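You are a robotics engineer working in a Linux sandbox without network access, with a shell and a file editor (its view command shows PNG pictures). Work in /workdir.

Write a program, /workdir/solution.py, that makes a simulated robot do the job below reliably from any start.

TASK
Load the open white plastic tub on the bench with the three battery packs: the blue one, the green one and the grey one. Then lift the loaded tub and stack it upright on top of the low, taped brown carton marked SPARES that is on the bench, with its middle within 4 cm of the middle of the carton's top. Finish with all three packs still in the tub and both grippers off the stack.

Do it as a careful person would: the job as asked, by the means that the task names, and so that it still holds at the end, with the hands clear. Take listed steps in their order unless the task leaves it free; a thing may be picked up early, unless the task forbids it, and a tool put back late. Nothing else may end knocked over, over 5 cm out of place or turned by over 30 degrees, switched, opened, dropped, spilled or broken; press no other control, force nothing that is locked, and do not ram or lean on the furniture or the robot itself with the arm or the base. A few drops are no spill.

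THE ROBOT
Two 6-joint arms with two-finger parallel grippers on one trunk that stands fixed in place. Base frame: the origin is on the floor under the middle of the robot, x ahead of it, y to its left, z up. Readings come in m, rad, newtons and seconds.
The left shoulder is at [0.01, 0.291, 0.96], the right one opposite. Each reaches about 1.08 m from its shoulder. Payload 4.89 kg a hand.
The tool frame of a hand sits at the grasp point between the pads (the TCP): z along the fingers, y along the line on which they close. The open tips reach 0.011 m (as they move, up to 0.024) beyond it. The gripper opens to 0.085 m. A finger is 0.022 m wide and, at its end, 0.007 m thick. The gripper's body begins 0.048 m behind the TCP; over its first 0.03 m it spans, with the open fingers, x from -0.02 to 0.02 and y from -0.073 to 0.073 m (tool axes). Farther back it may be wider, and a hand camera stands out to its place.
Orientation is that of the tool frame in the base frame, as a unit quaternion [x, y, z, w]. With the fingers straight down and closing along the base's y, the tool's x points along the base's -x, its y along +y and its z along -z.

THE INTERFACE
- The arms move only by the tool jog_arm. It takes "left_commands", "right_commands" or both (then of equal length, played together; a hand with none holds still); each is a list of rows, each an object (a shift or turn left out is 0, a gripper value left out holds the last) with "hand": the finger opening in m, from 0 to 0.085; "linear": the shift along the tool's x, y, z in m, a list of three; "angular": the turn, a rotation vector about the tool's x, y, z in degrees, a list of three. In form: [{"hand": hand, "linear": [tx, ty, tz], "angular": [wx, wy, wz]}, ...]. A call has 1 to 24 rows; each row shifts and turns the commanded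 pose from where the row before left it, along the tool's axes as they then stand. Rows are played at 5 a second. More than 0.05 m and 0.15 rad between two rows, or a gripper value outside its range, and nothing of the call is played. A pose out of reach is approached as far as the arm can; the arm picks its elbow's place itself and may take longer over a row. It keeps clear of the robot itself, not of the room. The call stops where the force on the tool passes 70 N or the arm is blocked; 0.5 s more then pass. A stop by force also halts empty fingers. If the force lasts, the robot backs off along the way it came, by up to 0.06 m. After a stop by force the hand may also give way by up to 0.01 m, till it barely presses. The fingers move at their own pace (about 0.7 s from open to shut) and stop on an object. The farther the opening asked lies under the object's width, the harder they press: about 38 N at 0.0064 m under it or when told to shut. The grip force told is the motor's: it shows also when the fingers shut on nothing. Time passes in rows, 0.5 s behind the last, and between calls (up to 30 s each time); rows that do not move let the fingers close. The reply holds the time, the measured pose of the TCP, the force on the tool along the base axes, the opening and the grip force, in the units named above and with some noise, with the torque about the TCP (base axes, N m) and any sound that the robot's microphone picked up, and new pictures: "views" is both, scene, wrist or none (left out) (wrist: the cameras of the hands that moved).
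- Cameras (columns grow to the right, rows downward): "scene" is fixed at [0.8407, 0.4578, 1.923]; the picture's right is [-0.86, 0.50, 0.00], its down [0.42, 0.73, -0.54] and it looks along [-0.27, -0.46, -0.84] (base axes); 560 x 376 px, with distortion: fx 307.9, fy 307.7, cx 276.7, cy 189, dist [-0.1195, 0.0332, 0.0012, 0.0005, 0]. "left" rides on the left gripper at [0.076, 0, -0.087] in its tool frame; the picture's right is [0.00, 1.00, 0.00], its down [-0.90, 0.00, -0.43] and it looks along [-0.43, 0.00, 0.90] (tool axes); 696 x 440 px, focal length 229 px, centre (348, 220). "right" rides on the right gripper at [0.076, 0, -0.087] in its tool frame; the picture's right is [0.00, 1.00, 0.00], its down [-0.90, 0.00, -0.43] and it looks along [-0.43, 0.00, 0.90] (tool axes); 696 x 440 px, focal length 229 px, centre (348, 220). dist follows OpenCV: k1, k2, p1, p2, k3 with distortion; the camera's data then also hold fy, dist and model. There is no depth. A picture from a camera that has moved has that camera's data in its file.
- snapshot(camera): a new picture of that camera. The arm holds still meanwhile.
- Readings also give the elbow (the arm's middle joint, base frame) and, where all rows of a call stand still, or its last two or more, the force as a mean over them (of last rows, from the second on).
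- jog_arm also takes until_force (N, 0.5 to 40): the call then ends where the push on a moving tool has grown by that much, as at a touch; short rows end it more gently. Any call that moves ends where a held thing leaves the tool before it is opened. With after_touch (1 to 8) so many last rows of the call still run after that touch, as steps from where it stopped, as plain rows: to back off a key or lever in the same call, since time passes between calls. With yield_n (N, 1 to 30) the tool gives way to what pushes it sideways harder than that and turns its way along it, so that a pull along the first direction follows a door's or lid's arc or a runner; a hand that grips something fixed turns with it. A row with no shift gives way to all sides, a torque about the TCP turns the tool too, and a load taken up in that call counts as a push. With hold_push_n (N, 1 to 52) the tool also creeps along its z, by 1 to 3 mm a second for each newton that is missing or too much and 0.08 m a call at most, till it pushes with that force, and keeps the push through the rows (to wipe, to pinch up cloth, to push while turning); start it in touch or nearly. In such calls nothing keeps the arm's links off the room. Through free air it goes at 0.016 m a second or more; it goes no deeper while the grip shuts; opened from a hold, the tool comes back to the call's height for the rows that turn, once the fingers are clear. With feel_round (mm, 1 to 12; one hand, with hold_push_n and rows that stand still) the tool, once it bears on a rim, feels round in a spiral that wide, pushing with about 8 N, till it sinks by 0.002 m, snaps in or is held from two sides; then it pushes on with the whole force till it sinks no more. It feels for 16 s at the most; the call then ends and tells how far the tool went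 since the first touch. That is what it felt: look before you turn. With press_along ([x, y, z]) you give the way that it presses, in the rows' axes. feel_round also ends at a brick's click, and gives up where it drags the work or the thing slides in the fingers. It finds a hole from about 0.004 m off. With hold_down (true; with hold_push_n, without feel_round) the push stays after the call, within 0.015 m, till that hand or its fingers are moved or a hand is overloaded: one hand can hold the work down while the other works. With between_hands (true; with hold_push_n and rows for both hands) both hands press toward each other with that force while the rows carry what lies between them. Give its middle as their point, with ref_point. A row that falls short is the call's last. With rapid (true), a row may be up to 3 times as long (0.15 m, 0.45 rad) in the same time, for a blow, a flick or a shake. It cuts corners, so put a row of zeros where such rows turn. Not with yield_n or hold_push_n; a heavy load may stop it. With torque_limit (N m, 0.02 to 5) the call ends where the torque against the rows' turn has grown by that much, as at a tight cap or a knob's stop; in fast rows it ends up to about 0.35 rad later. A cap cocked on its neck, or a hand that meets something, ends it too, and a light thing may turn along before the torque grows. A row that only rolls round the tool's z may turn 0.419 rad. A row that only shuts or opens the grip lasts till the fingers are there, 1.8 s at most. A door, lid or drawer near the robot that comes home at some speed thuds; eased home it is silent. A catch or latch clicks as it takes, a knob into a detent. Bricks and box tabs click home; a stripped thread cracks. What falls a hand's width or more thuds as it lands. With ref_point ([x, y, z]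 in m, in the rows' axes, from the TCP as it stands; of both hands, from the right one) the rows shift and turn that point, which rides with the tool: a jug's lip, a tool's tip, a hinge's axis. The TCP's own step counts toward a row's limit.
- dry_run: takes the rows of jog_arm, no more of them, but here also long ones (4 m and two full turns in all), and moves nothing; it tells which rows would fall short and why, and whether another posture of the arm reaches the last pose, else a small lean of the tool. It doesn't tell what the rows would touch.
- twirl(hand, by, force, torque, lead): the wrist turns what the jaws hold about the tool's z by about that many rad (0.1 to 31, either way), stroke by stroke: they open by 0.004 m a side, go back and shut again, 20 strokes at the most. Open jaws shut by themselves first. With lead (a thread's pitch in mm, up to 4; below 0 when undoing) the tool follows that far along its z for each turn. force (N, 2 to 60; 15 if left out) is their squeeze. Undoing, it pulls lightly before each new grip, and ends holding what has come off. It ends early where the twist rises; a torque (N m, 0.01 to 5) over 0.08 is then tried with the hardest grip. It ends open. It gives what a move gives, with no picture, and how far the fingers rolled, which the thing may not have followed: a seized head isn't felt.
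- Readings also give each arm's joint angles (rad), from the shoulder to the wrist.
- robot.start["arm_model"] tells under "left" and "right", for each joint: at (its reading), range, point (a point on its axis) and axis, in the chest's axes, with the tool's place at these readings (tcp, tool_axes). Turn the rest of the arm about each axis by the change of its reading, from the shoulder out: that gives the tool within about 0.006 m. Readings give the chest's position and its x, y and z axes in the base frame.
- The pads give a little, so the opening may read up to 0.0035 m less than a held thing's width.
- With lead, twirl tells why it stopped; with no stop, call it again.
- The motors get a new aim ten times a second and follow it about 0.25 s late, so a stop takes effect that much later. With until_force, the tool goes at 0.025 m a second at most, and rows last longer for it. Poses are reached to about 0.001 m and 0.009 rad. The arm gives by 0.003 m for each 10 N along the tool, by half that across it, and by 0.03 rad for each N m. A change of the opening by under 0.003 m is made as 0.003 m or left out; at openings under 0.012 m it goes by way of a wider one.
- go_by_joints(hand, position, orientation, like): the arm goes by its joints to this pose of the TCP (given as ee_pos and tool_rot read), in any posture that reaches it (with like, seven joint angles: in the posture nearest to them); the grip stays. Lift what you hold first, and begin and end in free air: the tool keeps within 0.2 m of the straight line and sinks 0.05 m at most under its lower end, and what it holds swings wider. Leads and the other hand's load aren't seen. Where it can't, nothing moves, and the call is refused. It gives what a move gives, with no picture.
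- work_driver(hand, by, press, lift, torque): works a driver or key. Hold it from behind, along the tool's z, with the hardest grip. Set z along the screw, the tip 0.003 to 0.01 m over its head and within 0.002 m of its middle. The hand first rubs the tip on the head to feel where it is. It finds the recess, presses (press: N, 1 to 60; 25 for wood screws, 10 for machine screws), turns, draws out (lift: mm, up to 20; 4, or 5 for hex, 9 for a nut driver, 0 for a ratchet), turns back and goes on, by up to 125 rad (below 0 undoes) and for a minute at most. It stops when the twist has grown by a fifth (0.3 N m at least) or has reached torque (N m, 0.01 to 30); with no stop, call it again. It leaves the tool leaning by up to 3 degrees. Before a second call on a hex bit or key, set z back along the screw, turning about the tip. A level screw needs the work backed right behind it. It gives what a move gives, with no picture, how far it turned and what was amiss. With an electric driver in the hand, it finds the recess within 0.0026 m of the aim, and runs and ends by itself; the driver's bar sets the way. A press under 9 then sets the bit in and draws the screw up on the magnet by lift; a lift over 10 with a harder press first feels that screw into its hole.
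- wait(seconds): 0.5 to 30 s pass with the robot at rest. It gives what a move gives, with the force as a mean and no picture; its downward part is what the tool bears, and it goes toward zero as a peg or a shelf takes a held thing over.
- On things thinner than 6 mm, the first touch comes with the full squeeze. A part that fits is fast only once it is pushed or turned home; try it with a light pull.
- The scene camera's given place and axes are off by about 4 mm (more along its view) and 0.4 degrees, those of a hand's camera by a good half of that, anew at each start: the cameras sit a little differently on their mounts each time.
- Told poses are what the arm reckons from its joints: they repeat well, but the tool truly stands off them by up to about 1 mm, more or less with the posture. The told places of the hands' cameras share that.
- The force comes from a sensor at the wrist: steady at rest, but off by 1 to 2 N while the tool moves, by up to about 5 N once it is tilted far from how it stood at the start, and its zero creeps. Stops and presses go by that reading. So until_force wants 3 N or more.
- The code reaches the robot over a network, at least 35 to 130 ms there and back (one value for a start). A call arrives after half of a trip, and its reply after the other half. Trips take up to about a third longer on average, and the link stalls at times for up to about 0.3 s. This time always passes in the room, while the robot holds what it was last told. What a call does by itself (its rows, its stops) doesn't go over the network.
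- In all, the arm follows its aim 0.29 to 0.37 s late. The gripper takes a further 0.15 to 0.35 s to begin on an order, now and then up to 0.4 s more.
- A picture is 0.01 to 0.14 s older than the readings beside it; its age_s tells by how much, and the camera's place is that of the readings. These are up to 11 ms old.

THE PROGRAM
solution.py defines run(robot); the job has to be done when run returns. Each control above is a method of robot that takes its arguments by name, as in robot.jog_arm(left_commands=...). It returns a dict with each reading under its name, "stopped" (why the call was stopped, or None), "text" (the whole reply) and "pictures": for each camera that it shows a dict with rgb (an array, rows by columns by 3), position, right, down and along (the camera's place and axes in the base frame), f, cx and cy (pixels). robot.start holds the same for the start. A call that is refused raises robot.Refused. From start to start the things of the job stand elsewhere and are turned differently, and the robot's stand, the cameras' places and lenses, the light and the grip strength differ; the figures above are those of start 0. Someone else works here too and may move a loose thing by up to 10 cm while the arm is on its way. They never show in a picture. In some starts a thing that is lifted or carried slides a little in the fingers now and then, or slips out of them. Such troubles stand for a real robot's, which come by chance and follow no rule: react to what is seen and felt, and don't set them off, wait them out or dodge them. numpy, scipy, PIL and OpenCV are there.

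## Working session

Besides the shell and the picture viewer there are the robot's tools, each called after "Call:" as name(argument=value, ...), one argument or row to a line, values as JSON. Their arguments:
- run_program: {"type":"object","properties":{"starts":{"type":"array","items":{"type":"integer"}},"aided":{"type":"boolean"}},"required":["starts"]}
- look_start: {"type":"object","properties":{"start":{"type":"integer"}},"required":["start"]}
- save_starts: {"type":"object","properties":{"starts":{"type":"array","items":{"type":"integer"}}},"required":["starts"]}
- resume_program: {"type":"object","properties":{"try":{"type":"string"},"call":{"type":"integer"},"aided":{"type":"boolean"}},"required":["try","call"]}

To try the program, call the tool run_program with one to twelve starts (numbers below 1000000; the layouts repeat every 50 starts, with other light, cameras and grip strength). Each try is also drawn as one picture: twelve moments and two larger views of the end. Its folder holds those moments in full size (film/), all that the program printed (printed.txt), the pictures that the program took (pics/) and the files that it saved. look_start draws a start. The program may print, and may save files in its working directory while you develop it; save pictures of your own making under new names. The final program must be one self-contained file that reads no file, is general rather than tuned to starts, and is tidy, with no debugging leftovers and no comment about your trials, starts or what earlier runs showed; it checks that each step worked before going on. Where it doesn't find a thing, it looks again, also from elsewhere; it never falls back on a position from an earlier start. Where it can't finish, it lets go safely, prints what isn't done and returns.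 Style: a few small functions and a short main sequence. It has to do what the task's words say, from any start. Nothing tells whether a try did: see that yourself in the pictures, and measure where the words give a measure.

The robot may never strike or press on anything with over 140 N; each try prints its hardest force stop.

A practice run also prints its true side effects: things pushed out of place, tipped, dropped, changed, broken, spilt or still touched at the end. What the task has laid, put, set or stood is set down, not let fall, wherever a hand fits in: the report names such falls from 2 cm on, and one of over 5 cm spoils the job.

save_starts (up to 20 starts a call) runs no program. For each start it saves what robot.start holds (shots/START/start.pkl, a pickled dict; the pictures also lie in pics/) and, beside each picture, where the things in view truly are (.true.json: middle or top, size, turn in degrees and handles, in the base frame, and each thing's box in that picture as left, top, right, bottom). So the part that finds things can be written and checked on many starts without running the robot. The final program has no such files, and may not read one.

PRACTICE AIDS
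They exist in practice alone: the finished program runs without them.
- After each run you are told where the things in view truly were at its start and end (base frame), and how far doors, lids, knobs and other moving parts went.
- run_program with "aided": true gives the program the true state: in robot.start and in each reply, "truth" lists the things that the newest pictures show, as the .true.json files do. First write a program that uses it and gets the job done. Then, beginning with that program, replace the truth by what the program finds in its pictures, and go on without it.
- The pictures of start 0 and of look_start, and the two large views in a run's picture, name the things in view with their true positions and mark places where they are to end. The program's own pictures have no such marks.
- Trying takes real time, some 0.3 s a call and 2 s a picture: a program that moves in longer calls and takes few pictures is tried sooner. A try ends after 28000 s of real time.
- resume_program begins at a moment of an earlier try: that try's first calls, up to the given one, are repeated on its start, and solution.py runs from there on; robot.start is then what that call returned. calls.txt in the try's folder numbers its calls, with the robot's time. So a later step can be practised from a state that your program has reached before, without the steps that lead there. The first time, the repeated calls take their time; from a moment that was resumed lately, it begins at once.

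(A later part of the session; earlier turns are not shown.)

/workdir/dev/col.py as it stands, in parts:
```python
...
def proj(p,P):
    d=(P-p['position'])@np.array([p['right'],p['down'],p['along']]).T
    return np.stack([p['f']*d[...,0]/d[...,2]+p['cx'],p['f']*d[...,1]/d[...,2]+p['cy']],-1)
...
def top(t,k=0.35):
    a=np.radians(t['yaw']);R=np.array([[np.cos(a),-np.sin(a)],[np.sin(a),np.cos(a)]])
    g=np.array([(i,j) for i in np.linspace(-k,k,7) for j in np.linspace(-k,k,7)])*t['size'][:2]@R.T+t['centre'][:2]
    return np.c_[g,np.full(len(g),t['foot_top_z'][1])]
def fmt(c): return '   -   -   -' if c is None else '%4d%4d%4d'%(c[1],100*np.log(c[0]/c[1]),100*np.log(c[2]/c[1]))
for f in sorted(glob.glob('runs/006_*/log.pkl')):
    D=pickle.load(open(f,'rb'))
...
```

```bash
cd /workdir; python3 - <<'E'
import pickle
S=set()
for s in range(40):
    st=pickle.load(open(f'shots/{s}/start.pkl','rb'))
    S.add((st['pictures']['left']['f'],st['pictures']['right']['f'],st['pictures']['left']['rgb'].shape,tuple(st['arm_model']['left']['point'][0]),round(st['chest position'][2],2),'dist' in st['pictures']['left']))
print(S)
E
cat > dev/a_see.py <<'E'
import itertools
from dataclasses import dataclass, replace

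import cv2
import numpy as np
from scipy.spatial.transform import Rotation

BENCH = 0.90                                  # height of the bench top
PACK = (0.070, 0.036, 0.055)                  # length, width, height
TUB = (0.235, 0.090, 0.200)
CARTON = (0.200, 0.210, 0.110)
WALL = 0.003                                  # thickness of the tub's walls and floor
PACK_RESTS = (PACK, (0.070, 0.055, 0.036), (0.055, 0.036, 0.070))   # upright, flat, on end
COLOURS = ("blue", "green", "grey")
AREA = (0.40, 1.05, -0.80, 0.70)              # x and y limits of the search
CELL = 0.0025                                 # grid of the top-down maps


# ---------------------------------------------------------------- geometry

def turned(yaw):
    return Rotation.from_euler("z", yaw).as_matrix()


def wrap(angle, period=2 * np.pi):
    return (angle + period / 2) % period - period / 2


def lattice(*axes):
    return np.array(list(itertools.product(*axes)), float)


@dataclass(frozen=True)
class Box:
    """An upright cuboid; yaw is the direction of its first side."""
    x: float
    y: float
    foot: float
    yaw: float
    size: tuple

    @property
    def xy(self):
        return np.array([self.x, self.y])

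    @property
    def top(self):
        return self.foot + self.size[2]

    def place(self, points):
        """Points given from the middle of the foot, in the base frame."""
        return np.asarray(points) @ turned(self.yaw).T + (self.x, self.y, self.foot)

    def hull(self, grow=0.0):
        length, width, height = self.size
        sides = np.array([-1, 1])
        return self.place(lattice(sides * (length / 2 + grow), sides * (width / 2 + grow),
                                  np.linspace(0, height + grow, 8)))

    def gap(self, points):
        """Level distance of points from the footprint, below zero inside it."""
        local = (np.asarray(points)[..., :2] - self.xy) @ turned(self.yaw)[:2, :2]
        out = np.abs(local) - np.array(self.size[:2]) / 2
        return np.linalg.norm(np.maximum(out, 0), axis=-1) + np.minimum(out.max(-1), 0)


def grid(area, z):
    """Base-frame points of a level map: rows run along y, columns along x."""
    x, y = np.meshgrid(np.arange(area[0], area[1], CELL), np.arange(area[2], area[3], CELL))
    return np.dstack([x, y, np.full_like(x, z)])


def around(thing, radius):
    return thing.x - radius, thing.x + radius, thing.y - radius, thing.y + radius


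# ---------------------------------------------------------------- seeing

def edge_field(channels, power=1.0):
    """Edge strength times the cosine and sine of twice the edge normal's angle."""
    gx = cv2.Scharr(channels, -1, 1, 0, scale=1 / 32)
    gy = cv2.Scharr(channels, -1, 0, 1, scale=1 / 32)
    xx, yy, xy = (gx * gx).sum(2), (gy * gy).sum(2), (gx * gy).sum(2)
    return np.dstack([xx - yy, 2 * xy]) / ((xx + yy + 0.02 ** 2) ** power)[..., None]


def colour_share(name, channels):
    """How well (0 to 1) each pixel has the named colour."""
    light, warm, green = np.moveaxis(channels, -1, 0)

    def over(value, edge, soft):
        return np.clip((value - edge) / soft + 0.5, 0, 1)

    if name == "blue":
        return over(-warm, 0.4, 0.2) * over(0.3, green, 0.2)
    if name == "green":
        return over(green, 0.2, 0.1) * over(warm, -0.8, 0.2)
    if name == "brown":
        return over(warm, 0.25, 0.1)
    if name == "wood":
        return over(warm, 0.05, 0.04) * over(0.32, warm, 0.1) * over(0.06, abs(green), 0.04) * over(light, -0.9, 0.2)
    return over(0.07, warm, 0.08) * over(warm, -0.3, 0.1) * over(0.1, abs(green), 0.1) * over(light, -1.0, 0.3)


class View:
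    """A hand camera's picture, with the parts that the hand covers left out."""

    def __init__(self, picture, covered):
        self.eye = np.array(picture["position"])
        self.axes = np.array([picture["right"], picture["down"], picture["along"]])
        self.focal, self.centre = picture["f"], np.array([picture["cx"], picture["cy"]])
        red, green, blue = np.moveaxis(np.log((picture["rgb"].astype(np.float32) + 8) / 263), 2, 0)
        channels = np.dstack([green, red - blue, green - (red + blue) / 2])
        self.channels = cv2.GaussianBlur(channels, (0, 0), 0.8)
        self.edges = edge_field(self.channels)
        self.crests = edge_field(self.channels, power=0.6)
        self.clear = 1 - self.silhouette(covered)

    def pixels(self, points):
        seen = (points - self.eye) @ self.axes.T
        return self.focal * seen[..., :2] / np.maximum(seen[..., 2:], 0.004) + self.centre

    def silhouette(self, hulls):
        mask = np.zeros(self.channels.shape[:2], np.float32)
        for hull in hulls:
            cv2.fillConvexPoly(mask, cv2.convexHull(self.pixels(hull).round().astype(np.int32)), 1.0)
        return mask

    def sample(self, image, points):
        """The image's values at a two-dimensional array of base-frame points."""
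        return cv2.remap(image, self.pixels(points).astype(np.float32), None, cv2.INTER_LINEAR)

    def without(self, *boxes):
        """The same view with these things blanked out."""
        view = copy.copy(self)
        view.clear = self.clear * (1 - self.silhouette([box.hull(0.003) for box in boxes if box]))
        return view


def outline(box, eye):
    """Points and directions (in the box's own frame) along the edges that face the eye."""
    local_eye = turned(box.yaw).T @ (eye - (box.x, box.y, box.foot + box.size[2] / 2))
    half = np.array(box.size) / 2
    points, directions = [], []
    for axis, first, second in itertools.product(range(3), (-1, 1), (-1, 1)):
        across = [k for k in range(3) if k != axis]
        signs = np.array([first, second])
        facing = local_eye[across] * signs - half[across]
        on_top = axis < 2 and second == 1
        if on_top or (facing.max() > 0.01 and facing.min() < 0):
            steps = np.linspace(-1, 1, 12 if on_top else 4) * (half[axis] - 0.007)
            for inset in (0, WALL) if on_top and box.size == TUB else (0,):
                edge = np.zeros((len(steps), 3))
                edge[:, axis], edge[:, across] = steps, signs * (half[across] - (inset, 0))
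                points.append(edge + (0, 0, half[2]))
                directions.append(np.tile(np.eye(3)[axis], (len(steps), 1)))
    return np.vstack(points), np.vstack(directions)


def edge_match(views, box, shifts, field):
    """Mean edge response along the outline for each shift (x, y, z, yaw), and the share in sight."""
    total, count, share = 0.0, 1e-6, 0.0
    turns = Rotation.from_euler("z", box.yaw + shifts[:, 3:]).as_matrix()
    for view in views:
        local, directions = outline(box, view.eye)
        points = box.place(local)
        weight = view.sample(view.clear, points[None])[0]
        along = view.pixels(box.place(local + 0.001 * directions)) - view.pixels(points)
        angle = 2 * np.arctan2(along[:, 1], along[:, 0])
        normal = -np.stack([np.cos(angle), np.sin(angle)], 1) * weight[:, None]
        moved = local @ turns.transpose(0, 2, 1) + (shifts[:, None, :3] + (box.x, box.y, box.foot))
        total = total + (view.sample(getattr(view, field), moved) * normal).sum((1, 2))
        count, share = count + weight.sum(), share + weight.mean()
    return total / count, share


def refine(views, box):
    """Fit the box's outline to the pictures by a pattern search."""
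    pattern = lattice(*[(0, -1, 1)] * 4) * (1, 1, 1.5, 2 / box.size[0])
    for step in np.repeat((0.002, 0.001, 0.0005, 0.00025), 3):
        match, _ = edge_match(views, box, pattern * step, "crests")
        dx, dy, dz, dyaw = pattern[np.argmax(match)] * step
        box = Box(box.x + dx, box.y + dy, box.foot + dz, box.yaw + dyaw, box.size)
    return box


def top_colour(views, box, colour):
    """Share of the top face, towards its border, that has the colour."""
    spots = lattice(np.linspace(-0.42, 0.42, 7), np.linspace(-0.38, 0.38, 5), [1])
    points = box.place(spots * box.size)[None]
    weights = [view.sample(view.clear, points) for view in views]
    shares = [colour_share(colour, view.sample(view.channels, points)) for view in views]
    return np.sum(np.multiply(weights, shares)) / (np.sum(weights) + 1e-6)


def strip(length, width, offset, yaw, radius):
    """Averaging kernel over a rectangle that lies `offset` to the side of the middle."""
    y, x = np.mgrid[-radius:radius + 1, -radius:radius + 1] * CELL
    along, across = x * np.cos(yaw) + y * np.sin(yaw), y * np.cos(yaw) - x * np.sin(yaw) - offset
    kernel = (abs(along) < length / 2) * np.clip((width / 2 - abs(across)) / CELL + 0.5, 0, 1)
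    return (kernel / kernel.sum()).astype(np.float32)


def candidates(views, size, foot, colour, area, count=5):
    """The places where a top face of this size and colour shows best in the rectified views."""
    points = grid(area, foot + size[2])
    field, tint, weight = 0.0, 0.0, 0.3
    for view in views:
        clear = cv2.erode(view.sample(view.clear, points), np.ones((3, 3)))
        channels = view.sample(view.channels, points)
        field = field + edge_field(channels) * clear[..., None]
        tint, weight = tint + colour_share(colour, channels) * clear, weight + clear
    field, tint = field / weight[..., None], tint / weight
    radius = int(np.hypot(*size[:2]) / 2 / CELL) + 2
    best, best_yaw = np.full(tint.shape, -9.0), np.zeros(tint.shape)
    for yaw in np.linspace(0, np.pi, 2 * radius // 3 + 6, endpoint=False):
        across = -(field @ np.float32([np.cos(2 * yaw), np.sin(2 * yaw)]))
        sides = [cv2.filter2D(sign * across, -1, strip(long - 0.01, 2 * CELL, side * short / 2, angle, radius),
                              borderType=cv2.BORDER_CONSTANT)
                 for sign, angle, long, short in ((1, yaw, *size[:2]), (-1, yaw + np.pi / 2, *size[1::-1]))
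                 for side in (-1, 1)]
        face = cv2.filter2D(tint, -1, strip(*size[:2], 0, yaw, radius), borderType=cv2.BORDER_CONSTANT)
        score = np.mean(sides, 0) + 0.5 * np.min(sides, 0) + face
        best_yaw[score > best] = yaw
        best = np.maximum(best, score)
    peaks = np.argwhere(best == cv2.dilate(best, np.ones((7, 7))))
    peaks = peaks[np.argsort(-best[tuple(peaks.T)])[:count]]
    return [Box(*points[row, col, :2], foot, best_yaw[row, col], size) for row, col in peaks]


def ranked(views, colour, sizes, foot, area):
    out = []
    for size in sizes:
        for box in candidates(views, size, foot, colour, area):
            box = refine(views, box)
            match, share = edge_match(views, box, np.zeros((1, 4)), "edges")
            out.append((match[0], top_colour(views, box, colour), share, box))
    return sorted(out, key=lambda o: -(o[0] + 0.5 * o[1]))


def hand_hulls(position, axes, opening):
    """Convex pieces that enclose the fingers and the front of the gripper's body."""
    half = opening / 2
    pieces = [lattice((-0.02, 0.02), (-0.04, 0.04), (-0.048, -0.085))]
    for side in (-1, 1):
        pad = lattice((-0.013, 0.013), (half - 0.002, half + 0.015), (-0.02, 0.025))
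        links = np.vstack([lattice((-0.018, 0.018), (half - 0.003, half + 0.036), (-0.016,)),
                           lattice((-0.022, 0.022), (0.008, 0.075), (-0.075,))])
        pieces += [pad * (1, side, 1), links * (1, side, 1)]
    return [piece @ axes.T + position for piece in pieces]
E
sed -i '1i import copy' dev/a_see.py
cat > dev/ev.py <<'E'
import pickle,glob,sys,time
exec(open('/workdir/dev/a_see.py').read())
def mkview(e,extra=()):
    p=dict(e['pic']); p['rgb']=cv2.imdecode(p['rgb'],1)
    v=View(p,hand_hulls(np.array(e['tcp']),Rotation.from_quat(e['rot']).as_matrix(),e['opening'])+list(extra)); v.rgb=p['rgb']; return v
def tbox(t):
    h=t['foot_top_z'][1]-t['foot_top_z'][0]; size=tuple(t['size'])
    return Box(t['centre'][0],t['centre'][1],t['foot_top_z'][0],np.radians(t['yaw']),size)
def err(b,t):
    return '%5.1f%5.1f%5.1f%5.1f'%(*(1000*(b.xy-t.xy)),1000*(b.foot-t.foot),np.degrees(wrap(b.yaw-t.yaw,np.pi)))
def report(R,t):
    b=R[0]; other=[r for r in R if np.linalg.norm(r[3].xy-t.xy)>0.03]; alt=[r for r in R if r[3].size!=t.size and np.linalg.norm(r[3].xy-t.xy)<=0.03]
    f=lambda r:'%.2f/%.2f/%.1f'%r[:3]
    return ('   ' if np.linalg.norm(b[3].xy-t.xy)<0.01 and b[3].size==t.size else 'BAD')+err(b[3],t)+' '+f(b)+' other '+(f(other[0]) if other else '-')+(' alt '+f(alt[0]) if alt else '')
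def draw(v,boxes):
    im=(v.rgb*(0.5+0.5*v.clear[...,None])).astype(np.uint8); im[...,0]=np.maximum(im[...,0],90*(1-v.clear))
    im=cv2.resize(im,None,fx=2,fy=2,interpolation=cv2.INTER_CUBIC)
    for b in boxes:
        if b is None: continue
        for q in v.pixels(b.place(outline(b,v.eye)[0])):
            if abs(q).max()<2000: cv2.circle(im,tuple(int(round(2*c+0.5)) for c in q),1,(255,0,255),-1)
    return im
E
cat > dev/ev1.py <<'E'
exec(open('/workdir/dev/ev.py').read())
for f in sorted(glob.glob('runs/006_*/log.pkl')):
    D=pickle.load(open(f,'rb')); t0=time.time()
    V=[mkview(e) for e in D['log'] if e['tag'] in ('AL','BL','AR','BR')]
    T=D['truth']; tub=[tbox(t) for t in T if 'tub' in t['name']][0]; car=[tbox(t) for t in T if 'box' in t['name']][0]; P=[tbox(t) for t in T if 'pack' in t['name']]
    print(f)
    R=ranked(V,'white',[TUB],BENCH,AREA); print('  tub  ',report(R,tub)); tb=R[0][3]
    V2=[v.without(tb) for v in V]
    R=ranked(V2,'brown',[CARTON],BENCH,AREA); print('  box  ',report(R,car)); cb=R[0][3]
    V3=[v.without(cb) for v in V2]; F=[]
    for c,t in zip(COLOURS,P):
        R=ranked(V3,c,PACK_RESTS,BENCH,AREA); print('  %-5s'%c,report(R,t)); F.append(R[0][3])
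    print('  t',round(time.time()-t0,1))
    if 'start8' in f: cv2.imwrite('/tmp/a.png',np.vstack([draw(V[0],[tb,cb]+F),draw(V[1],[tb,cb]+F)])[...,::-1])
E
python3 dev/ev1.py
```

```text
{(228.6, 228.6, (440, 696, 3), (0.06, 0.42, 0.0), 0.96, False)}
runs/006_start0/log.pkl
  tub        1.3  0.2 -1.5  0.4 0.67/0.96/3.2 other 0.22/0.85/2.6
  box       -4.0 -1.3 -1.9 -0.4 0.78/0.98/2.7 other 0.30/0.93/2.8
  blue      -5.0 -3.0 -3.0 -3.8 0.62/0.87/3.7 other 0.53/1.00/1.6
  green      1.5  0.7  0.0  2.0 0.87/0.99/1.4 other 0.33/0.96/1.1 alt 0.54/0.97/1.4
  grey  BAD214.0-48.0 -8.6-13.0 0.67/0.91/1.3 other 0.67/0.91/1.3
  t 10.6
runs/006_start1/log.pkl
  tub        0.3 -0.0  0.0  0.1 0.76/0.91/2.8 other 0.46/0.87/2.7
  box       -0.2  1.0 -3.4  0.9 0.83/0.98/1.9 other 0.63/0.74/1.7
  blue      -1.0 -1.8 -1.9  0.8 0.94/0.99/3.5 other 0.56/1.00/1.9
  green     -1.5 -1.0 -3.7 -0.4 0.89/1.00/3.7 other 0.94/0.00/3.5 alt 0.67/1.00/3.8
  grey       0.3 -2.0 -2.2 -0.4 0.79/0.99/3.1 other 0.52/0.99/2.2 alt 0.47/0.94/3.1
  t 11.2
runs/006_start10/log.pkl
  tub       -1.0  0.5  0.4  0.3 0.62/0.92/3.1 other 0.34/0.93/1.4
  box       -4.2  2.5  2.6  0.0 0.77/0.93/2.3 other 0.43/0.71/2.2
  blue       0.5  1.2 -4.1 -0.5 0.72/0.93/2.9 other 0.56/1.00/1.6 alt 0.54/0.91/2.9
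  green      2.3  2.0 -5.3  0.4 0.93/1.00/2.0 other 0.49/0.67/3.0 alt 0.72/1.00/2.0
  grey       1.0  2.0  0.4 -1.3 0.67/1.00/3.0 other 0.50/0.95/2.6 alt 0.36/0.92/3.0
  t 10.6
runs/006_start11/log.pkl
  tub        0.0 -1.3 -2.6 -0.2 0.80/0.99/2.8 other 0.37/0.57/2.8
  box        4.0 -1.5 -4.1  0.3 0.83/0.97/2.5 other 0.51/0.75/2.3
  blue       2.3 -1.8 -7.9 -0.4 0.94/1.00/3.0 other 0.55/1.00/1.6 alt 0.59/0.60/3.0
  green      1.5  0.2 -7.1 -0.4 0.88/1.00/3.0 other 0.94/0.00/3.0 alt 0.60/1.00/3.0
  grey       1.8 -1.8 -4.1  0.9 0.81/0.99/3.0 other 0.59/1.00/1.2 alt 0.54/0.99/3.0
  t 10.2
runs/006_start2/log.pkl
  tub       -4.2 -1.3  5.6 -0.1 0.64/0.85/3.1 other 0.33/0.84/1.4
  box        3.8 -0.5 -4.1  0.4 0.77/0.98/2.5 other 0.37/0.75/2.6
  blue      -5.0 -2.3 -0.8  0.1 0.95/1.00/2.0 other 0.60/1.00/1.6 alt 0.71/1.00/2.0
  green     -0.5 -2.3 -3.7 -1.3 0.85/1.00/2.8 other 0.95/0.00/2.0 alt 0.48/0.74/2.8
  grey      -3.7 -2.8 -2.6 -0.2 0.67/0.95/2.9 other 0.54/0.99/2.9 alt 0.52/0.92/2.9
  t 9.9
runs/006_start3/log.pkl
  tub        0.8 -1.3  2.2  0.1 0.71/0.74/2.9 other 0.30/0.99/1.4
  box        2.8  0.5 -3.7 -0.3 0.79/0.81/2.1 other 0.58/0.73/1.5
  blue       1.8 -2.3 -3.8  0.3 0.90/1.00/3.2 other 0.57/1.00/1.6
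  green      2.3 -2.5 -2.2 -1.1 0.89/0.99/3.5 other 0.90/0.00/3.2 alt 0.49/0.90/3.6
  grey       2.5 -3.0 -0.4 -0.1 0.78/1.00/3.0 other 0.46/1.00/1.4 alt 0.51/0.97/3.0
  t 10.6
runs/006_start4/log.pkl
  tub        3.3 -2.0 -0.7  0.0 0.76/0.94/3.0 other 0.38/0.88/3.1
  box        2.3 -5.5 -1.9  0.3 0.91/1.00/2.3 other 0.37/0.91/2.4
  blue       3.5 -2.8 -5.3 -0.4 0.94/1.00/1.8 other 0.55/1.00/1.7 alt 0.60/0.59/1.9
  green      5.0 -2.8-10.1  0.7 0.89/1.00/3.0 other 0.94/0.00/1.8 alt 0.62/0.93/2.9
  grey       3.8 -1.8 -8.3  0.6 0.80/1.00/3.0 other 0.53/0.99/2.5 alt 0.56/0.89/3.0
  t 10.5
runs/006_start5/log.pkl
  tub        0.8 -1.3 -1.1 -0.1 0.79/0.92/2.6 other 0.28/0.85/1.4
  box       -0.2 -0.5 -2.2  0.3 0.88/0.93/2.0 other 0.77/0.76/1.4
  blue       0.0 -1.8-10.1 -0.1 0.88/1.00/3.1 other 0.55/1.00/1.6 alt 0.62/0.70/3.1
  green      0.0 -1.3 -5.3  0.9 0.90/0.99/3.9 other 0.88/0.00/3.1 alt 0.50/0.94/3.8
  grey       0.8 -2.8 -4.1  0.3 0.71/1.00/3.0 other 0.46/1.00/2.2 alt 0.36/0.90/3.0
  t 10.5
runs/006_start6/log.pkl
  tub       -5.0  0.2  1.1  0.1 0.74/0.88/1.8 other 0.44/0.82/2.2
  box       -4.2 -0.5 -1.9  0.4 0.90/1.00/1.5 other 0.83/0.80/1.1
  blue      -2.5 -1.8 -0.8 -1.3 0.91/0.98/3.8 other 0.54/1.00/1.7 alt 0.50/0.89/3.7
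  green     -3.0 -1.5 -2.3  0.4 0.83/1.00/4.0 other 0.91/0.00/3.8 alt 0.62/1.00/4.0
  grey       0.0 -1.3  0.7 -1.3 0.76/0.96/3.0 other 0.58/1.00/1.8
  t 10.3
runs/006_start7/log.pkl
  tub       -5.2  0.7  5.6 -0.8 0.73/0.69/2.9 other 0.24/1.00/1.2
  box       -4.2  0.5  5.2  0.1 0.90/0.96/2.3 other 0.45/0.69/2.3
  blue      -2.2 -2.0  4.9 -0.7 0.88/0.97/2.9 other 0.56/1.00/2.0 alt 0.66/0.96/2.9
  green     -1.2 -1.3 -3.4 -1.0 0.76/1.00/3.1 other 0.53/0.80/2.2 alt 0.54/1.00/3.1
  grey      -2.2 -1.0  3.7  0.3 0.70/1.00/2.9 other 0.67/0.89/1.5 alt 0.53/0.94/2.6
  t 10.6
runs/006_start8/log.pkl
  tub       -2.2 -2.3  0.4  0.9 0.78/0.81/2.9 other 0.32/0.97/1.4
  box        1.0 -2.3 -4.5  0.1 0.86/0.96/2.5 other 0.42/0.88/2.5
  blue      -2.5 -2.8 -3.0  0.4 0.85/1.00/3.0 other 0.46/1.00/2.0
  green      1.0 -2.5 -6.8 -0.6 0.78/1.00/3.1 other 0.43/0.92/1.0 alt 0.45/0.93/3.1
  grey      -1.2 -5.3 -1.9  0.2 0.76/1.00/3.0 other 0.60/1.00/1.2 alt 0.54/0.98/3.0
  t 10.3
runs/006_start9/log.pkl
  tub        1.0 -0.3 -3.4 -0.4 0.86/0.95/2.9 other 0.28/0.60/3.0
  box        0.8 -2.3 -3.4  0.3 0.90/1.00/2.5 other 0.43/0.87/2.4
  blue       2.5  0.5 -6.4 -0.8 0.91/1.00/2.8 other 0.55/1.00/1.7 alt 0.62/0.76/3.0
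  green      0.5  0.5 -8.3  0.5 0.91/1.00/2.7 other 0.91/0.00/2.8 alt 0.63/1.00/2.7
  grey       1.0  0.2 -6.4  1.5 0.81/1.00/3.0 other 0.61/0.89/2.9 alt 0.53/0.79/3.0
  t 10.0
```

View /tmp/a.png

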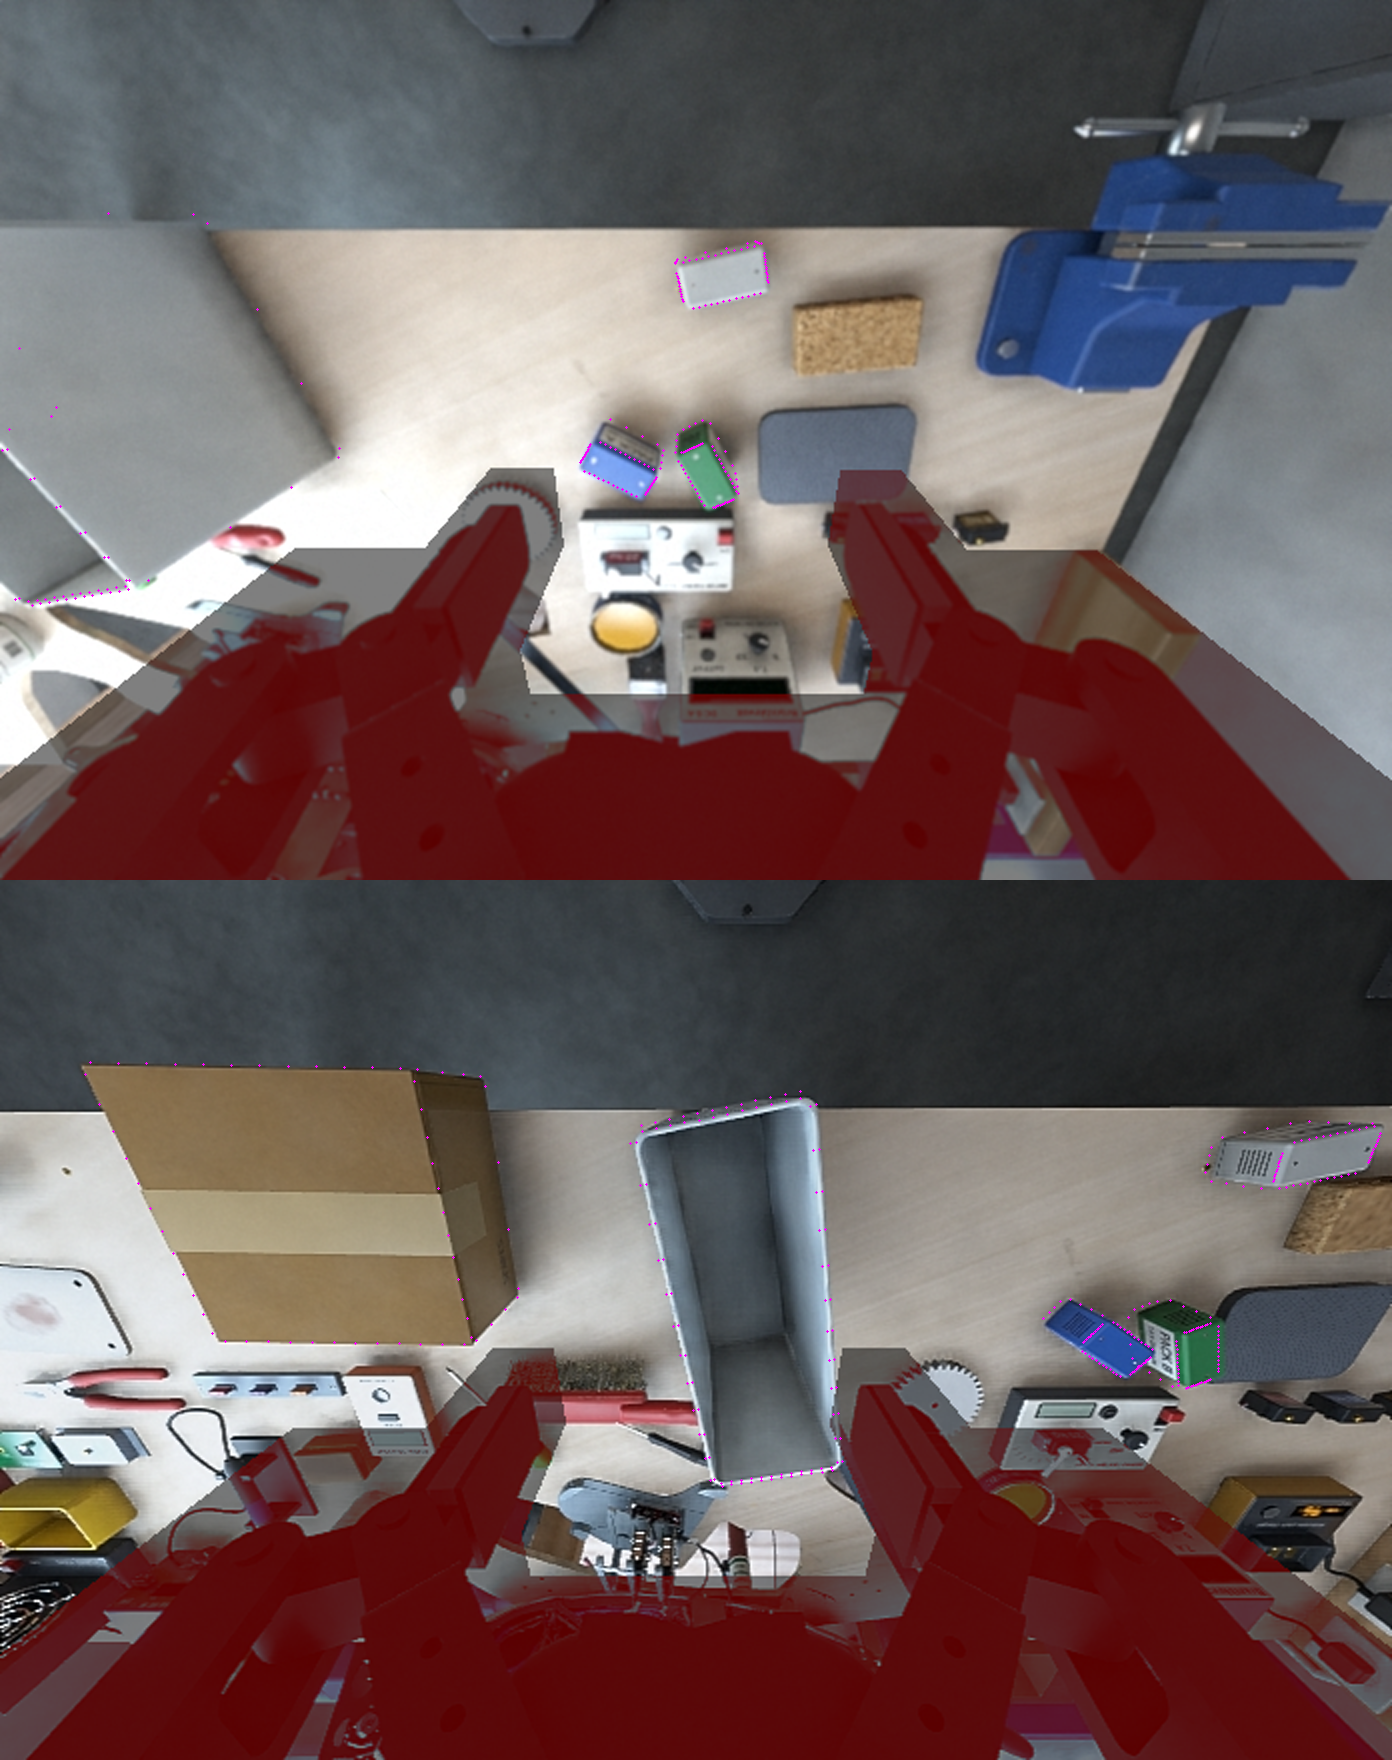

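```bash
cd /workdir; python3 - <<'E'
import re
s=open('dev/a_see.py').read()
s=s.replace('np.array([picture["cx"], picture["cy"]])','np.array([picture["cx"], picture["cy"]]) - 0.5')
s=s.replace('''    half = np.array(box.size) / 2
    points, directions''','''    half = np.array(box.size) / 2 - (ROUNDING if box.size in PACK_RESTS else 0)
    points, directions''')
s=s.replace("points.append(edge + (0, 0, half[2]))","points.append(edge + (0, 0, box.size[2] / 2))")
s=s.replace('COLOURS =','ROUNDING = 0.0007                             # how far a pack\'s round edges draw its outline in\nCOLOURS =')
a=s.index('def top_colour'); b=s.index('def ranked')
s=s[:a]+'''def colour_match(views, box, colour):
    """The colour's mean share inside the box's silhouette, and in a ring round it."""
    inside, ring = [np.zeros(1)], [np.zeros(1)]
    for view in views:
        core, near, far = (view.silhouette([box.hull(grow)]) * view.clear > 0 for grow in (-0.002, 0.004, 0.012))
        inside.append(colour_share(colour, view.channels[core]))
        ring.append(colour_share(colour, view.channels[far & ~near]))
    return np.concatenate(inside).mean(), np.concatenate(ring).mean()


def strip(length, width, offset, yaw, radius):
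    """Averaging kernel over a rectangle that lies `offset` to the side of the middle (all in cells)."""
    y, x = np.mgrid[-radius:radius + 1, -radius:radius + 1]
    along, across = x * np.cos(yaw) + y * np.sin(yaw), y * np.cos(yaw) - x * np.sin(yaw) - offset
    kernel = (abs(along) < length / 2) * np.clip(width / 2 - abs(across) + 0.5, 0, 1)
    return (kernel / kernel.sum()).astype(np.float32)


def candidates(views, size, foot, colour, area, count=6):
    """The places where a top face of this size and colour shows best in the rectified views."""
    cell = 0.0025 if size in PACK_RESTS else 0.004
    points = grid(area, foot + size[2], cell)
    field, tint, weight = 0.0, 0.0, 0.3
    for view in views:
        clear = cv2.erode(view.sample(view.clear, points), np.ones((3, 3)))
        channels = view.sample(view.channels, points)
        field = field + edge_field(channels) * clear[..., None]
        tint, weight = tint + colour_share(colour, channels) * clear, weight + clear
    field, tint = field / weight[..., None], tint / weight
    length, width = size[0] / cell, size[1] / cell
    radius = int(np.hypot(length, width) / 2) + 2

    def mean(image, *rectangle):
        return cv2.filter2D(image, -1, strip(*rectangle, radius), borderType=cv2.BORDER_CONSTANT)

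    best, best_yaw = np.full(tint.shape, -9.0), np.zeros(tint.shape)
    for yaw in np.linspace(0, np.pi, radius + 6, endpoint=False):
        ends = field @ np.float32([np.cos(2 * yaw), np.sin(2 * yaw)])
        sides = [mean(-ends, length - 3, 2, side * width / 2, yaw) for side in (-1, 1)]
        sides += [mean(ends, width - 3, 2, side * length / 2, yaw + np.pi / 2) for side in (-1, 1)]
        score = np.mean(sides, 0) + 0.5 * np.min(sides, 0) + mean(tint, length, width, 0, yaw)
        best_yaw[score > best] = yaw
        best = np.maximum(best, score)
    peaks = np.argwhere(best == cv2.dilate(best, np.ones((7, 7))))
    peaks = peaks[np.argsort(-best[tuple(peaks.T)])[:count]]
    return [Box(*points[row, col, :2], foot, best_yaw[row, col], size) for row, col in peaks]


'''+s[b:]
s=s.replace('''def grid(area, z):''','def grid(area, z, cell):').replace('area[1], CELL), np.arange(area[2], area[3], CELL)','area[1], cell), np.arange(area[2], area[3], cell)')
s=s.replace('''out.append((match[0], top_colour(views, box, colour), share, box))
    return sorted(out, key=lambda o: -(o[0] + 0.5 * o[1]))''','''inside, ring = colour_match(views, box, colour)
            out.append((match[0], inside, ring, share, box))
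    return sorted(out, key=lambda o: -(o[0] * min(1, o[1] / 0.5) - 0.4 * o[2]))''')
a=s.index('def hand_hulls')
s=s[:a]+'''def hand_hulls(position, axes, opening):
    """Convex pieces that enclose the fingers and the front of the gripper's body."""
    half, tip = opening / 2, 0.025 - 1.8 * opening ** 2
    pieces = [lattice((-0.018, 0.018), (-0.04, 0.04), (-0.048, -0.085))]
    for side in (-1, 1):
        pad = lattice((-0.013, 0.013), (half - 0.002, half + 0.015), (tip - 0.045, tip + 0.002))
        links = np.vstack([lattice((-0.015, 0.015), (half - 0.002, half + 0.035), (tip - 0.042,)),
                           lattice((-0.021, 0.021), (0.008, 0.072), (-0.075,))])
        pieces += [pad * (1, side, 1), links * (1, side, 1)]
    return [piece @ axes.T + position for piece in pieces]
'''
open('dev/a_see.py','w').write(s)
s=open('dev/ev.py').read()
s=s.replace('r[3]','r[4]').replace('b[3]','b[4]').replace("'%.2f/%.2f/%.1f'%r[:3]","'%.2f/%.2f/%.2f/%.1f'%r[:4]")
open('dev/ev.py','w').write(s)
s=open('dev/ev1.py').read()
s=s.replace('R[0][3]','R[0][4]').replace("F.append(R[0][4])","F.append(R[0][4]); V3=[v.without(F[-1]) for v in V3]")
open('dev/ev1.py','w').write(s)
E
python3 dev/ev1.py | grep -v log.pkl | sort -s -k1,1
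```

```text
  blue      -4.0 -1.8 -1.5 -2.1 0.65/0.68/0.00/3.7 other 0.57/0.63/0.31/1.6
  blue      -0.5 -1.0 -0.4  0.7 0.96/0.80/0.00/3.5 other 0.58/0.72/0.27/1.9
  blue       1.0  2.7 -1.5  0.8 0.76/0.67/0.00/3.0 other 0.55/0.98/0.58/2.0 alt 0.58/0.60/0.00/3.0
  blue       2.8 -1.0 -6.4 -0.5 0.95/0.72/0.00/3.0 other 0.59/0.62/0.32/1.6 alt 0.59/0.57/0.00/3.0
  blue      -4.7 -1.3  1.9 -0.0 0.96/0.78/0.00/2.0 other 0.49/0.52/0.36/1.1 alt 0.65/0.79/0.00/2.0
  blue       2.5 -1.3 -0.4  0.5 0.94/0.75/0.00/3.2 other 0.60/0.66/0.31/1.6
  blue       3.8 -1.5 -2.2 -0.1 0.96/0.70/0.00/1.8 other 0.49/0.51/0.29/1.2 alt 0.58/0.53/0.00/1.9
  blue       0.5 -0.3 -3.4  0.6 0.94/0.68/0.00/3.1 other 0.59/0.64/0.30/1.6 alt 0.66/0.58/0.01/3.0
  blue      -2.2 -1.5  1.1 -1.8 0.92/0.86/0.00/3.8 other 0.55/1.00/0.44/1.7 alt 0.53/0.88/0.00/3.7
  blue      -1.5 -0.5  5.2 -0.1 0.93/0.87/0.00/2.9 other 0.58/0.61/0.29/1.7 alt 0.66/0.91/0.00/2.9
  blue      -2.0 -1.8 -1.9  0.7 0.89/0.76/0.00/3.2 other 0.44/0.70/0.51/2.0
  blue       2.3  2.5 -4.5  0.7 0.92/0.59/0.00/3.1 other 0.44/0.54/0.34/1.2 alt 0.59/0.53/0.01/3.2
  box       -3.2 -0.5 -1.5 -0.4 0.78/0.97/0.18/2.7 other 0.54/0.74/0.29/2.5
  box        0.3  1.8 -3.0  0.8 0.83/0.97/0.09/2.0 other 0.62/0.77/0.49/1.7
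  box       -3.5  3.3  3.0  0.2 0.77/0.90/0.06/2.3 other 0.46/0.64/0.26/2.4
  box        4.5 -0.7 -4.1  0.5 0.84/0.97/0.09/2.5 other 0.56/0.73/0.27/2.3
  box        4.3  0.3 -3.7  0.4 0.78/0.97/0.06/2.5 other 0.47/0.71/0.26/2.2
  box        3.5  1.3 -3.4 -0.1 0.78/0.75/0.09/2.2 other 0.58/0.68/0.21/1.5
  box        2.8 -4.7 -1.5  0.3 0.91/1.00/0.05/2.3 other 0.61/0.57/0.32/1.8
  box        1.0  0.0 -2.3  0.3 0.88/0.91/0.10/2.1 other 0.77/0.91/0.49/1.3
  box       -3.7  0.3 -1.5  0.5 0.90/0.99/0.04/1.5 other 0.83/0.87/0.50/1.1
  box       -3.5  1.3  5.6  0.1 0.90/0.95/0.06/2.3 other 0.53/0.67/0.27/2.1
  box        1.8 -1.2 -4.1  0.1 0.86/0.94/0.00/2.5 other 0.43/0.48/0.20/2.4
  box        1.3 -1.7 -3.0  0.3 0.89/1.00/0.12/2.5 other 0.54/0.59/0.29/2.1
  green      2.8  2.0  1.1  3.9 0.88/0.63/0.00/1.8 other 0.46/0.36/0.07/3.1 alt 0.48/0.50/0.02/1.8
  green     -0.7  0.2 -2.6 -0.1 0.91/0.75/0.00/3.8 other 0.36/0.44/0.02/2.4 alt 0.68/0.73/0.03/3.8
  green      2.3  3.0 -1.5  0.5 0.95/0.71/0.00/2.0 other 0.53/0.39/0.00/3.5 alt 0.72/0.67/0.06/2.0
  green      2.5  1.0 -5.3 -0.3 0.90/0.80/0.00/3.0 other 0.53/0.49/0.00/2.6 alt 0.60/0.76/0.01/3.0
  green      0.3 -1.3 -2.3 -0.1 0.88/0.67/0.00/2.9 other 0.47/0.43/0.02/3.0 alt 0.64/0.63/0.09/2.9
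  green      2.8 -1.5 -0.4  0.0 0.92/0.77/0.00/3.5 other 0.48/0.41/0.00/2.7 alt 0.62/0.70/0.07/3.4
  green      5.5 -1.3 -8.3  0.3 0.91/0.73/0.00/3.0 other 0.42/0.45/0.01/3.0 alt 0.67/0.72/0.04/2.9
  green      0.5 -0.8 -3.0  1.7 0.92/0.71/0.00/3.9 other 0.48/0.40/0.00/2.9 alt 0.59/0.70/0.00/3.8
  green     -2.2 -0.8 -0.4 -0.1 0.87/0.73/0.00/4.0 other 0.53/0.37/0.01/2.4 alt 0.64/0.73/0.02/4.0
  green     -3.0  0.7  3.7 -2.3 0.86/0.61/0.00/3.1 other 0.54/0.48/0.00/2.6 alt 0.56/0.53/0.02/3.1
  green     -1.2 -2.5 -1.1 -0.7 0.89/0.77/0.00/3.0 other 0.37/0.42/0.01/2.9 alt 0.63/0.70/0.05/2.9
  green      1.3  1.0 -6.4  0.2 0.92/0.83/0.00/2.7 other 0.46/0.46/0.00/3.3 alt 0.59/0.68/0.00/2.6
  grey       3.3  1.2 -2.2 -1.7 0.65/0.49/0.00/3.1 other 0.59/0.50/0.42/1.4
  grey       0.8 -1.8  0.0  0.3 0.82/0.81/0.01/3.0 other 0.51/0.67/0.24/2.6 alt 0.65/0.79/0.04/3.1
  grey       1.5  2.0  2.6 -1.3 0.70/0.96/0.06/3.0 other 0.41/0.82/0.35/2.7 alt 0.37/0.81/0.12/3.0
  grey       2.5 -0.8 -3.7  0.3 0.83/0.62/0.01/3.0 other 0.56/0.69/0.45/2.6 alt 0.55/0.58/0.07/3.0
  grey      -3.0 -2.0 -1.1 -1.5 0.66/0.92/0.05/2.9 other 0.48/0.59/0.41/3.0 alt 0.45/0.83/0.07/2.9
  grey       3.0 -2.5  1.5 -0.3 0.80/0.99/0.47/3.0 other 0.54/0.61/0.71/2.5 alt 0.51/0.95/0.48/3.0
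  grey       4.5 -0.0 -7.5  0.5 0.81/0.89/0.00/3.0 other 0.45/0.74/0.46/3.6 alt 0.59/0.78/0.00/3.0
  grey       1.0 -1.8 -2.3 -0.2 0.75/0.86/0.16/2.9 other 0.43/0.49/0.40/3.6 alt 0.39/0.78/0.17/3.0
  grey       1.0 -0.3  2.6 -0.4 0.74/0.90/0.00/3.0 other 0.50/0.76/0.43/2.5 alt 0.45/0.87/0.03/3.0
  grey      -1.5 -1.3  0.4 -1.3 0.72/0.92/0.30/2.8 other 0.67/0.58/0.78/1.5 alt 0.56/0.86/0.28/2.8
  grey      -0.5 -4.3 -0.4  0.1 0.79/0.89/0.04/3.0 other 0.47/0.77/0.28/2.7 alt 0.50/0.82/0.07/3.0
  grey       1.5  1.0 -4.5  1.5 0.83/0.84/0.00/3.0 other 0.58/0.53/0.38/2.9 alt 0.53/0.70/0.00/3.0
  t 10.4
  t 10.1
  t 10.0
  t 10.3
  t 10.5
  t 9.4
  t 9.9
  t 10.5
  t 10.0
  t 10.1
  t 10.5
  t 10.8
  tub        1.5  1.0 -1.5  0.1 0.67/0.79/0.24/3.2 other 0.19/0.46/0.32/2.8
  tub        0.8  0.5  0.4  0.4 0.75/0.91/0.11/2.8 other 0.46/0.86/0.26/2.7
  tub        2.5  0.8  0.8  0.3 0.62/0.93/0.32/3.1 other 0.33/0.90/0.82/1.4
  tub        0.5 -0.5 -1.9 -0.2 0.80/0.97/0.07/3.1 other 0.38/0.67/0.36/2.7
  tub       -3.7 -0.7  5.6 -0.1 0.65/0.90/0.28/3.1 other 0.32/0.62/0.38/1.4
  tub        1.3 -0.7  2.6  0.1 0.71/0.82/0.49/3.0 other 0.34/0.60/0.53/1.7
  tub        3.8 -1.7 -0.8  0.0 0.78/0.95/0.08/3.0 other 0.40/0.32/0.36/1.2
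  tub        1.0 -0.7 -1.1 -0.1 0.78/0.96/0.25/3.1 other 0.36/0.68/0.55/2.4
  tub       -4.7  0.8  1.5  0.1 0.75/0.93/0.15/1.8 other 0.43/0.85/0.30/2.3
  tub       -4.7  1.3  5.6 -0.6 0.73/0.75/0.41/2.9 other 0.27/0.55/0.54/1.6
  tub       -1.7 -2.0  0.4  0.8 0.79/0.88/0.40/3.1 other 0.31/0.70/0.54/1.5
  tub        1.5  0.3 -3.0 -0.4 0.86/0.95/0.06/2.9 other 0.28/0.63/0.37/3.2
```

```bash
cd /workdir; python3 - <<'E'
s=open('dev/a_see.py').read()
a=s.index('def colour_share'); b=s.index('    def pixels')
s=s[:a]+'''def colour_channels(rgb):
    """Log brightness, warmth (red against blue) and greenness."""
    red, green, blue = np.moveaxis(np.log((rgb.astype(np.float32) + 8) / 263), 2, 0)
    return cv2.GaussianBlur(np.dstack([green, red - blue, green - (red + blue) / 2]), (0, 0), 0.8)


def colour_cast(rgb):
    """A camera's colour cast, taken from the pale wood that fills most of the picture."""
    light, warm, green = colour_channels(rgb).reshape(-1, 3).T
    pale = (light > -0.7) & (light < -0.08) & (abs(warm - 0.05) < 0.25) & (abs(green) < 0.08)
    return np.float32([0, np.percentile(warm[pale], 60) - 0.16, np.median(green[pale])]) if pale.any() else 0


def colour_share(name, channels):
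    """How well (0 to 1) each pixel has the named colour."""
    light, warm, green = np.moveaxis(channels, -1, 0)

    def over(value, edge, soft):
        return np.clip((value - edge) / soft + 0.5, 0, 1)

    if name == "blue":
        return over(-warm, 0.4, 0.2) * over(0.3, green, 0.2)
    if name == "green":
        return over(green, 0.2, 0.1) * over(warm, -0.8, 0.2)
    if name == "brown":
        return over(warm, 0.28, 0.1)
    if name == "wood":
        return over(warm, 0.09, 0.04) * over(0.3, warm, 0.1) * over(0.06, abs(green), 0.04) * over(light, -1, 0.2)
    return over(0.1, warm, 0.08) * over(warm, -0.3, 0.1) * over(0.1, abs(green), 0.1) * over(light, -1.2, 0.3)


class View:
    """A hand camera's picture, with the parts that the hand covers left out."""

    def __init__(self, picture, cast, covered):
        self.eye = np.array(picture["position"])
        self.axes = np.array([picture["right"], picture["down"], picture["along"]])
        self.focal, self.centre = picture["f"], np.array([picture["cx"], picture["cy"]]) - 0.5
        self.channels = colour_channels(picture["rgb"]) - cast
        self.edges = edge_field(self.channels)
        self.crests = edge_field(self.channels, power=0.6)
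        self.clear = 1 - self.silhouette(covered)

'''+s[b:]
s=s.replace('''def hand_hulls''','''def bare_bench(views):
    """Map over AREA of where some view shows bare wood at the bench's height."""
    points = grid(AREA, BENCH, CELL)
    wood = [colour_share("wood", view.sample(view.channels, points)) * view.sample(view.clear, points)
            for view in views]
    return cv2.medianBlur((np.max(wood, 0) > 0.5).astype(np.uint8), 5)


def hand_hulls''')
s=s.replace("CELL = 0.0025                                 # grid of the top-down maps","CELL = 0.004                                  # grid of the top-down maps").replace("else 0.004","else CELL")
open('dev/a_see.py','w').write(s)
s=open('dev/ev.py').read()
s=s.replace("def mkview(e,extra=()):","def casts(D):\n    return {e['cam']:colour_cast(cv2.imdecode(e['pic']['rgb'],1)) for e in D['log'] if e['tag'] in ('AL','BR')}\ndef mkview(e,C,extra=()):").replace("View(p,","View(p,C[e['cam']],")
open('dev/ev.py','w').write(s)
s=open('dev/ev1.py').read()
s=s.replace("V=[mkview(e)","C=casts(D);V=[mkview(e,C)").replace("for f in sorted","M=[]\nfor f in sorted")
s+='''    m=bare_bench(V3); im=np.dstack([m*255]*3); G=grid(AREA,BENCH,CELL)
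    for b,c in zip([tb,cb]+F,[(0,200,200),(0,100,200),(255,0,0),(0,200,0),(128,128,128)]): im[b.gap(G)<0]=c
    M.append(cv2.copyMakeBorder(im.transpose(1,0,2),1,1,1,1,cv2.BORDER_CONSTANT,value=(0,0,255))); print('  cast',C)
cv2.imwrite('/tmp/b.png',np.vstack([np.hstack(M[i:i+3]) for i in range(0,12,3)]))
'''
open('dev/ev1.py','w').write(s)
E
python3 dev/ev1.py | grep -E "grey|tub|BAD" | sort -s -k1,1
```

```text
  grey       3.3  1.2 -2.2 -1.7 0.65/0.61/0.00/3.1 other 0.59/0.47/0.49/1.4
  grey       0.8 -1.8  0.0  0.3 0.82/0.80/0.00/3.0 other 0.51/0.52/0.16/2.8 alt 0.65/0.78/0.03/3.1
  grey       1.5  2.0  2.6 -1.3 0.70/0.83/0.00/3.0 other 0.41/0.80/0.29/2.7 alt 0.37/0.67/0.05/3.0
  grey       2.5 -0.8 -3.7  0.3 0.83/0.60/0.00/3.0 other 0.56/0.69/0.44/2.6 alt 0.55/0.56/0.05/3.0
  grey      -3.0 -2.0 -1.1 -1.5 0.66/0.87/0.01/2.9 other 0.48/0.56/0.23/3.0 alt 0.46/0.78/0.02/2.9
  grey       3.0 -2.5  1.5 -0.3 0.80/0.90/0.15/3.0 other 0.52/0.57/0.43/1.6 alt 0.51/0.80/0.12/3.0
  grey       4.5 -0.0 -7.5  0.5 0.81/0.87/0.00/3.0 other 0.45/0.70/0.48/2.4 alt 0.59/0.76/0.00/3.0
  grey       1.0 -1.8 -2.3 -0.2 0.75/0.77/0.14/2.9 other 0.49/0.55/0.34/1.8 alt 0.39/0.68/0.14/3.0
  grey       1.0 -0.3  2.6 -0.4 0.74/0.84/0.00/3.0 other 0.50/0.67/0.16/2.5 alt 0.45/0.81/0.02/3.0
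  grey      -1.5 -1.3  0.4 -1.3 0.72/0.80/0.00/2.8 other 0.45/0.51/0.44/1.5 alt 0.56/0.70/0.00/2.8
  grey      -0.5 -4.3 -0.4  0.1 0.79/0.80/0.00/3.0 other 0.57/0.52/0.27/2.0 alt 0.50/0.74/0.03/3.0
  grey       1.5  1.0 -4.5  1.5 0.83/0.83/0.00/3.0 other 0.58/0.54/0.39/2.9 alt 0.53/0.70/0.00/3.0
  tub        1.5  1.0 -1.5  0.1 0.67/0.87/0.23/3.2 other 0.24/0.40/0.16/2.0
  tub        0.8  0.5  0.4  0.4 0.75/0.94/0.14/2.8 other 0.46/0.88/0.34/2.7
  tub        2.5  0.8  0.8  0.3 0.62/0.88/0.13/3.1 other 0.28/0.57/0.41/1.4
  tub        0.5 -0.5 -1.9 -0.2 0.80/0.99/0.17/3.1 other 0.37/0.66/0.47/2.8
  tub       -3.7 -0.7  5.6 -0.1 0.65/0.93/0.16/3.1 other 0.29/0.84/0.33/3.1
  tub        1.3 -0.7  2.6  0.1 0.71/0.95/0.25/3.0 other 0.31/0.25/0.30/1.4
  tub        3.8 -1.7 -0.8  0.0 0.78/0.97/0.13/3.0 other 0.23/0.65/0.45/3.0
  tub        1.0 -0.7 -1.1 -0.1 0.78/0.95/0.22/3.1 other 0.35/0.67/0.60/2.5
  tub       -4.7  0.8  1.5  0.1 0.75/0.96/0.10/1.8 other 0.43/0.86/0.24/2.3
  tub       -4.7  1.3  5.6 -0.6 0.73/0.65/0.23/2.9 other 0.33/0.34/0.19/1.0
  tub       -1.7 -2.0  0.4  0.8 0.79/0.92/0.23/3.1 other 0.29/0.79/0.42/3.1
  tub        1.5  0.3 -3.0 -0.4 0.86/0.97/0.14/2.9 other 0.28/0.65/0.39/3.2
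```

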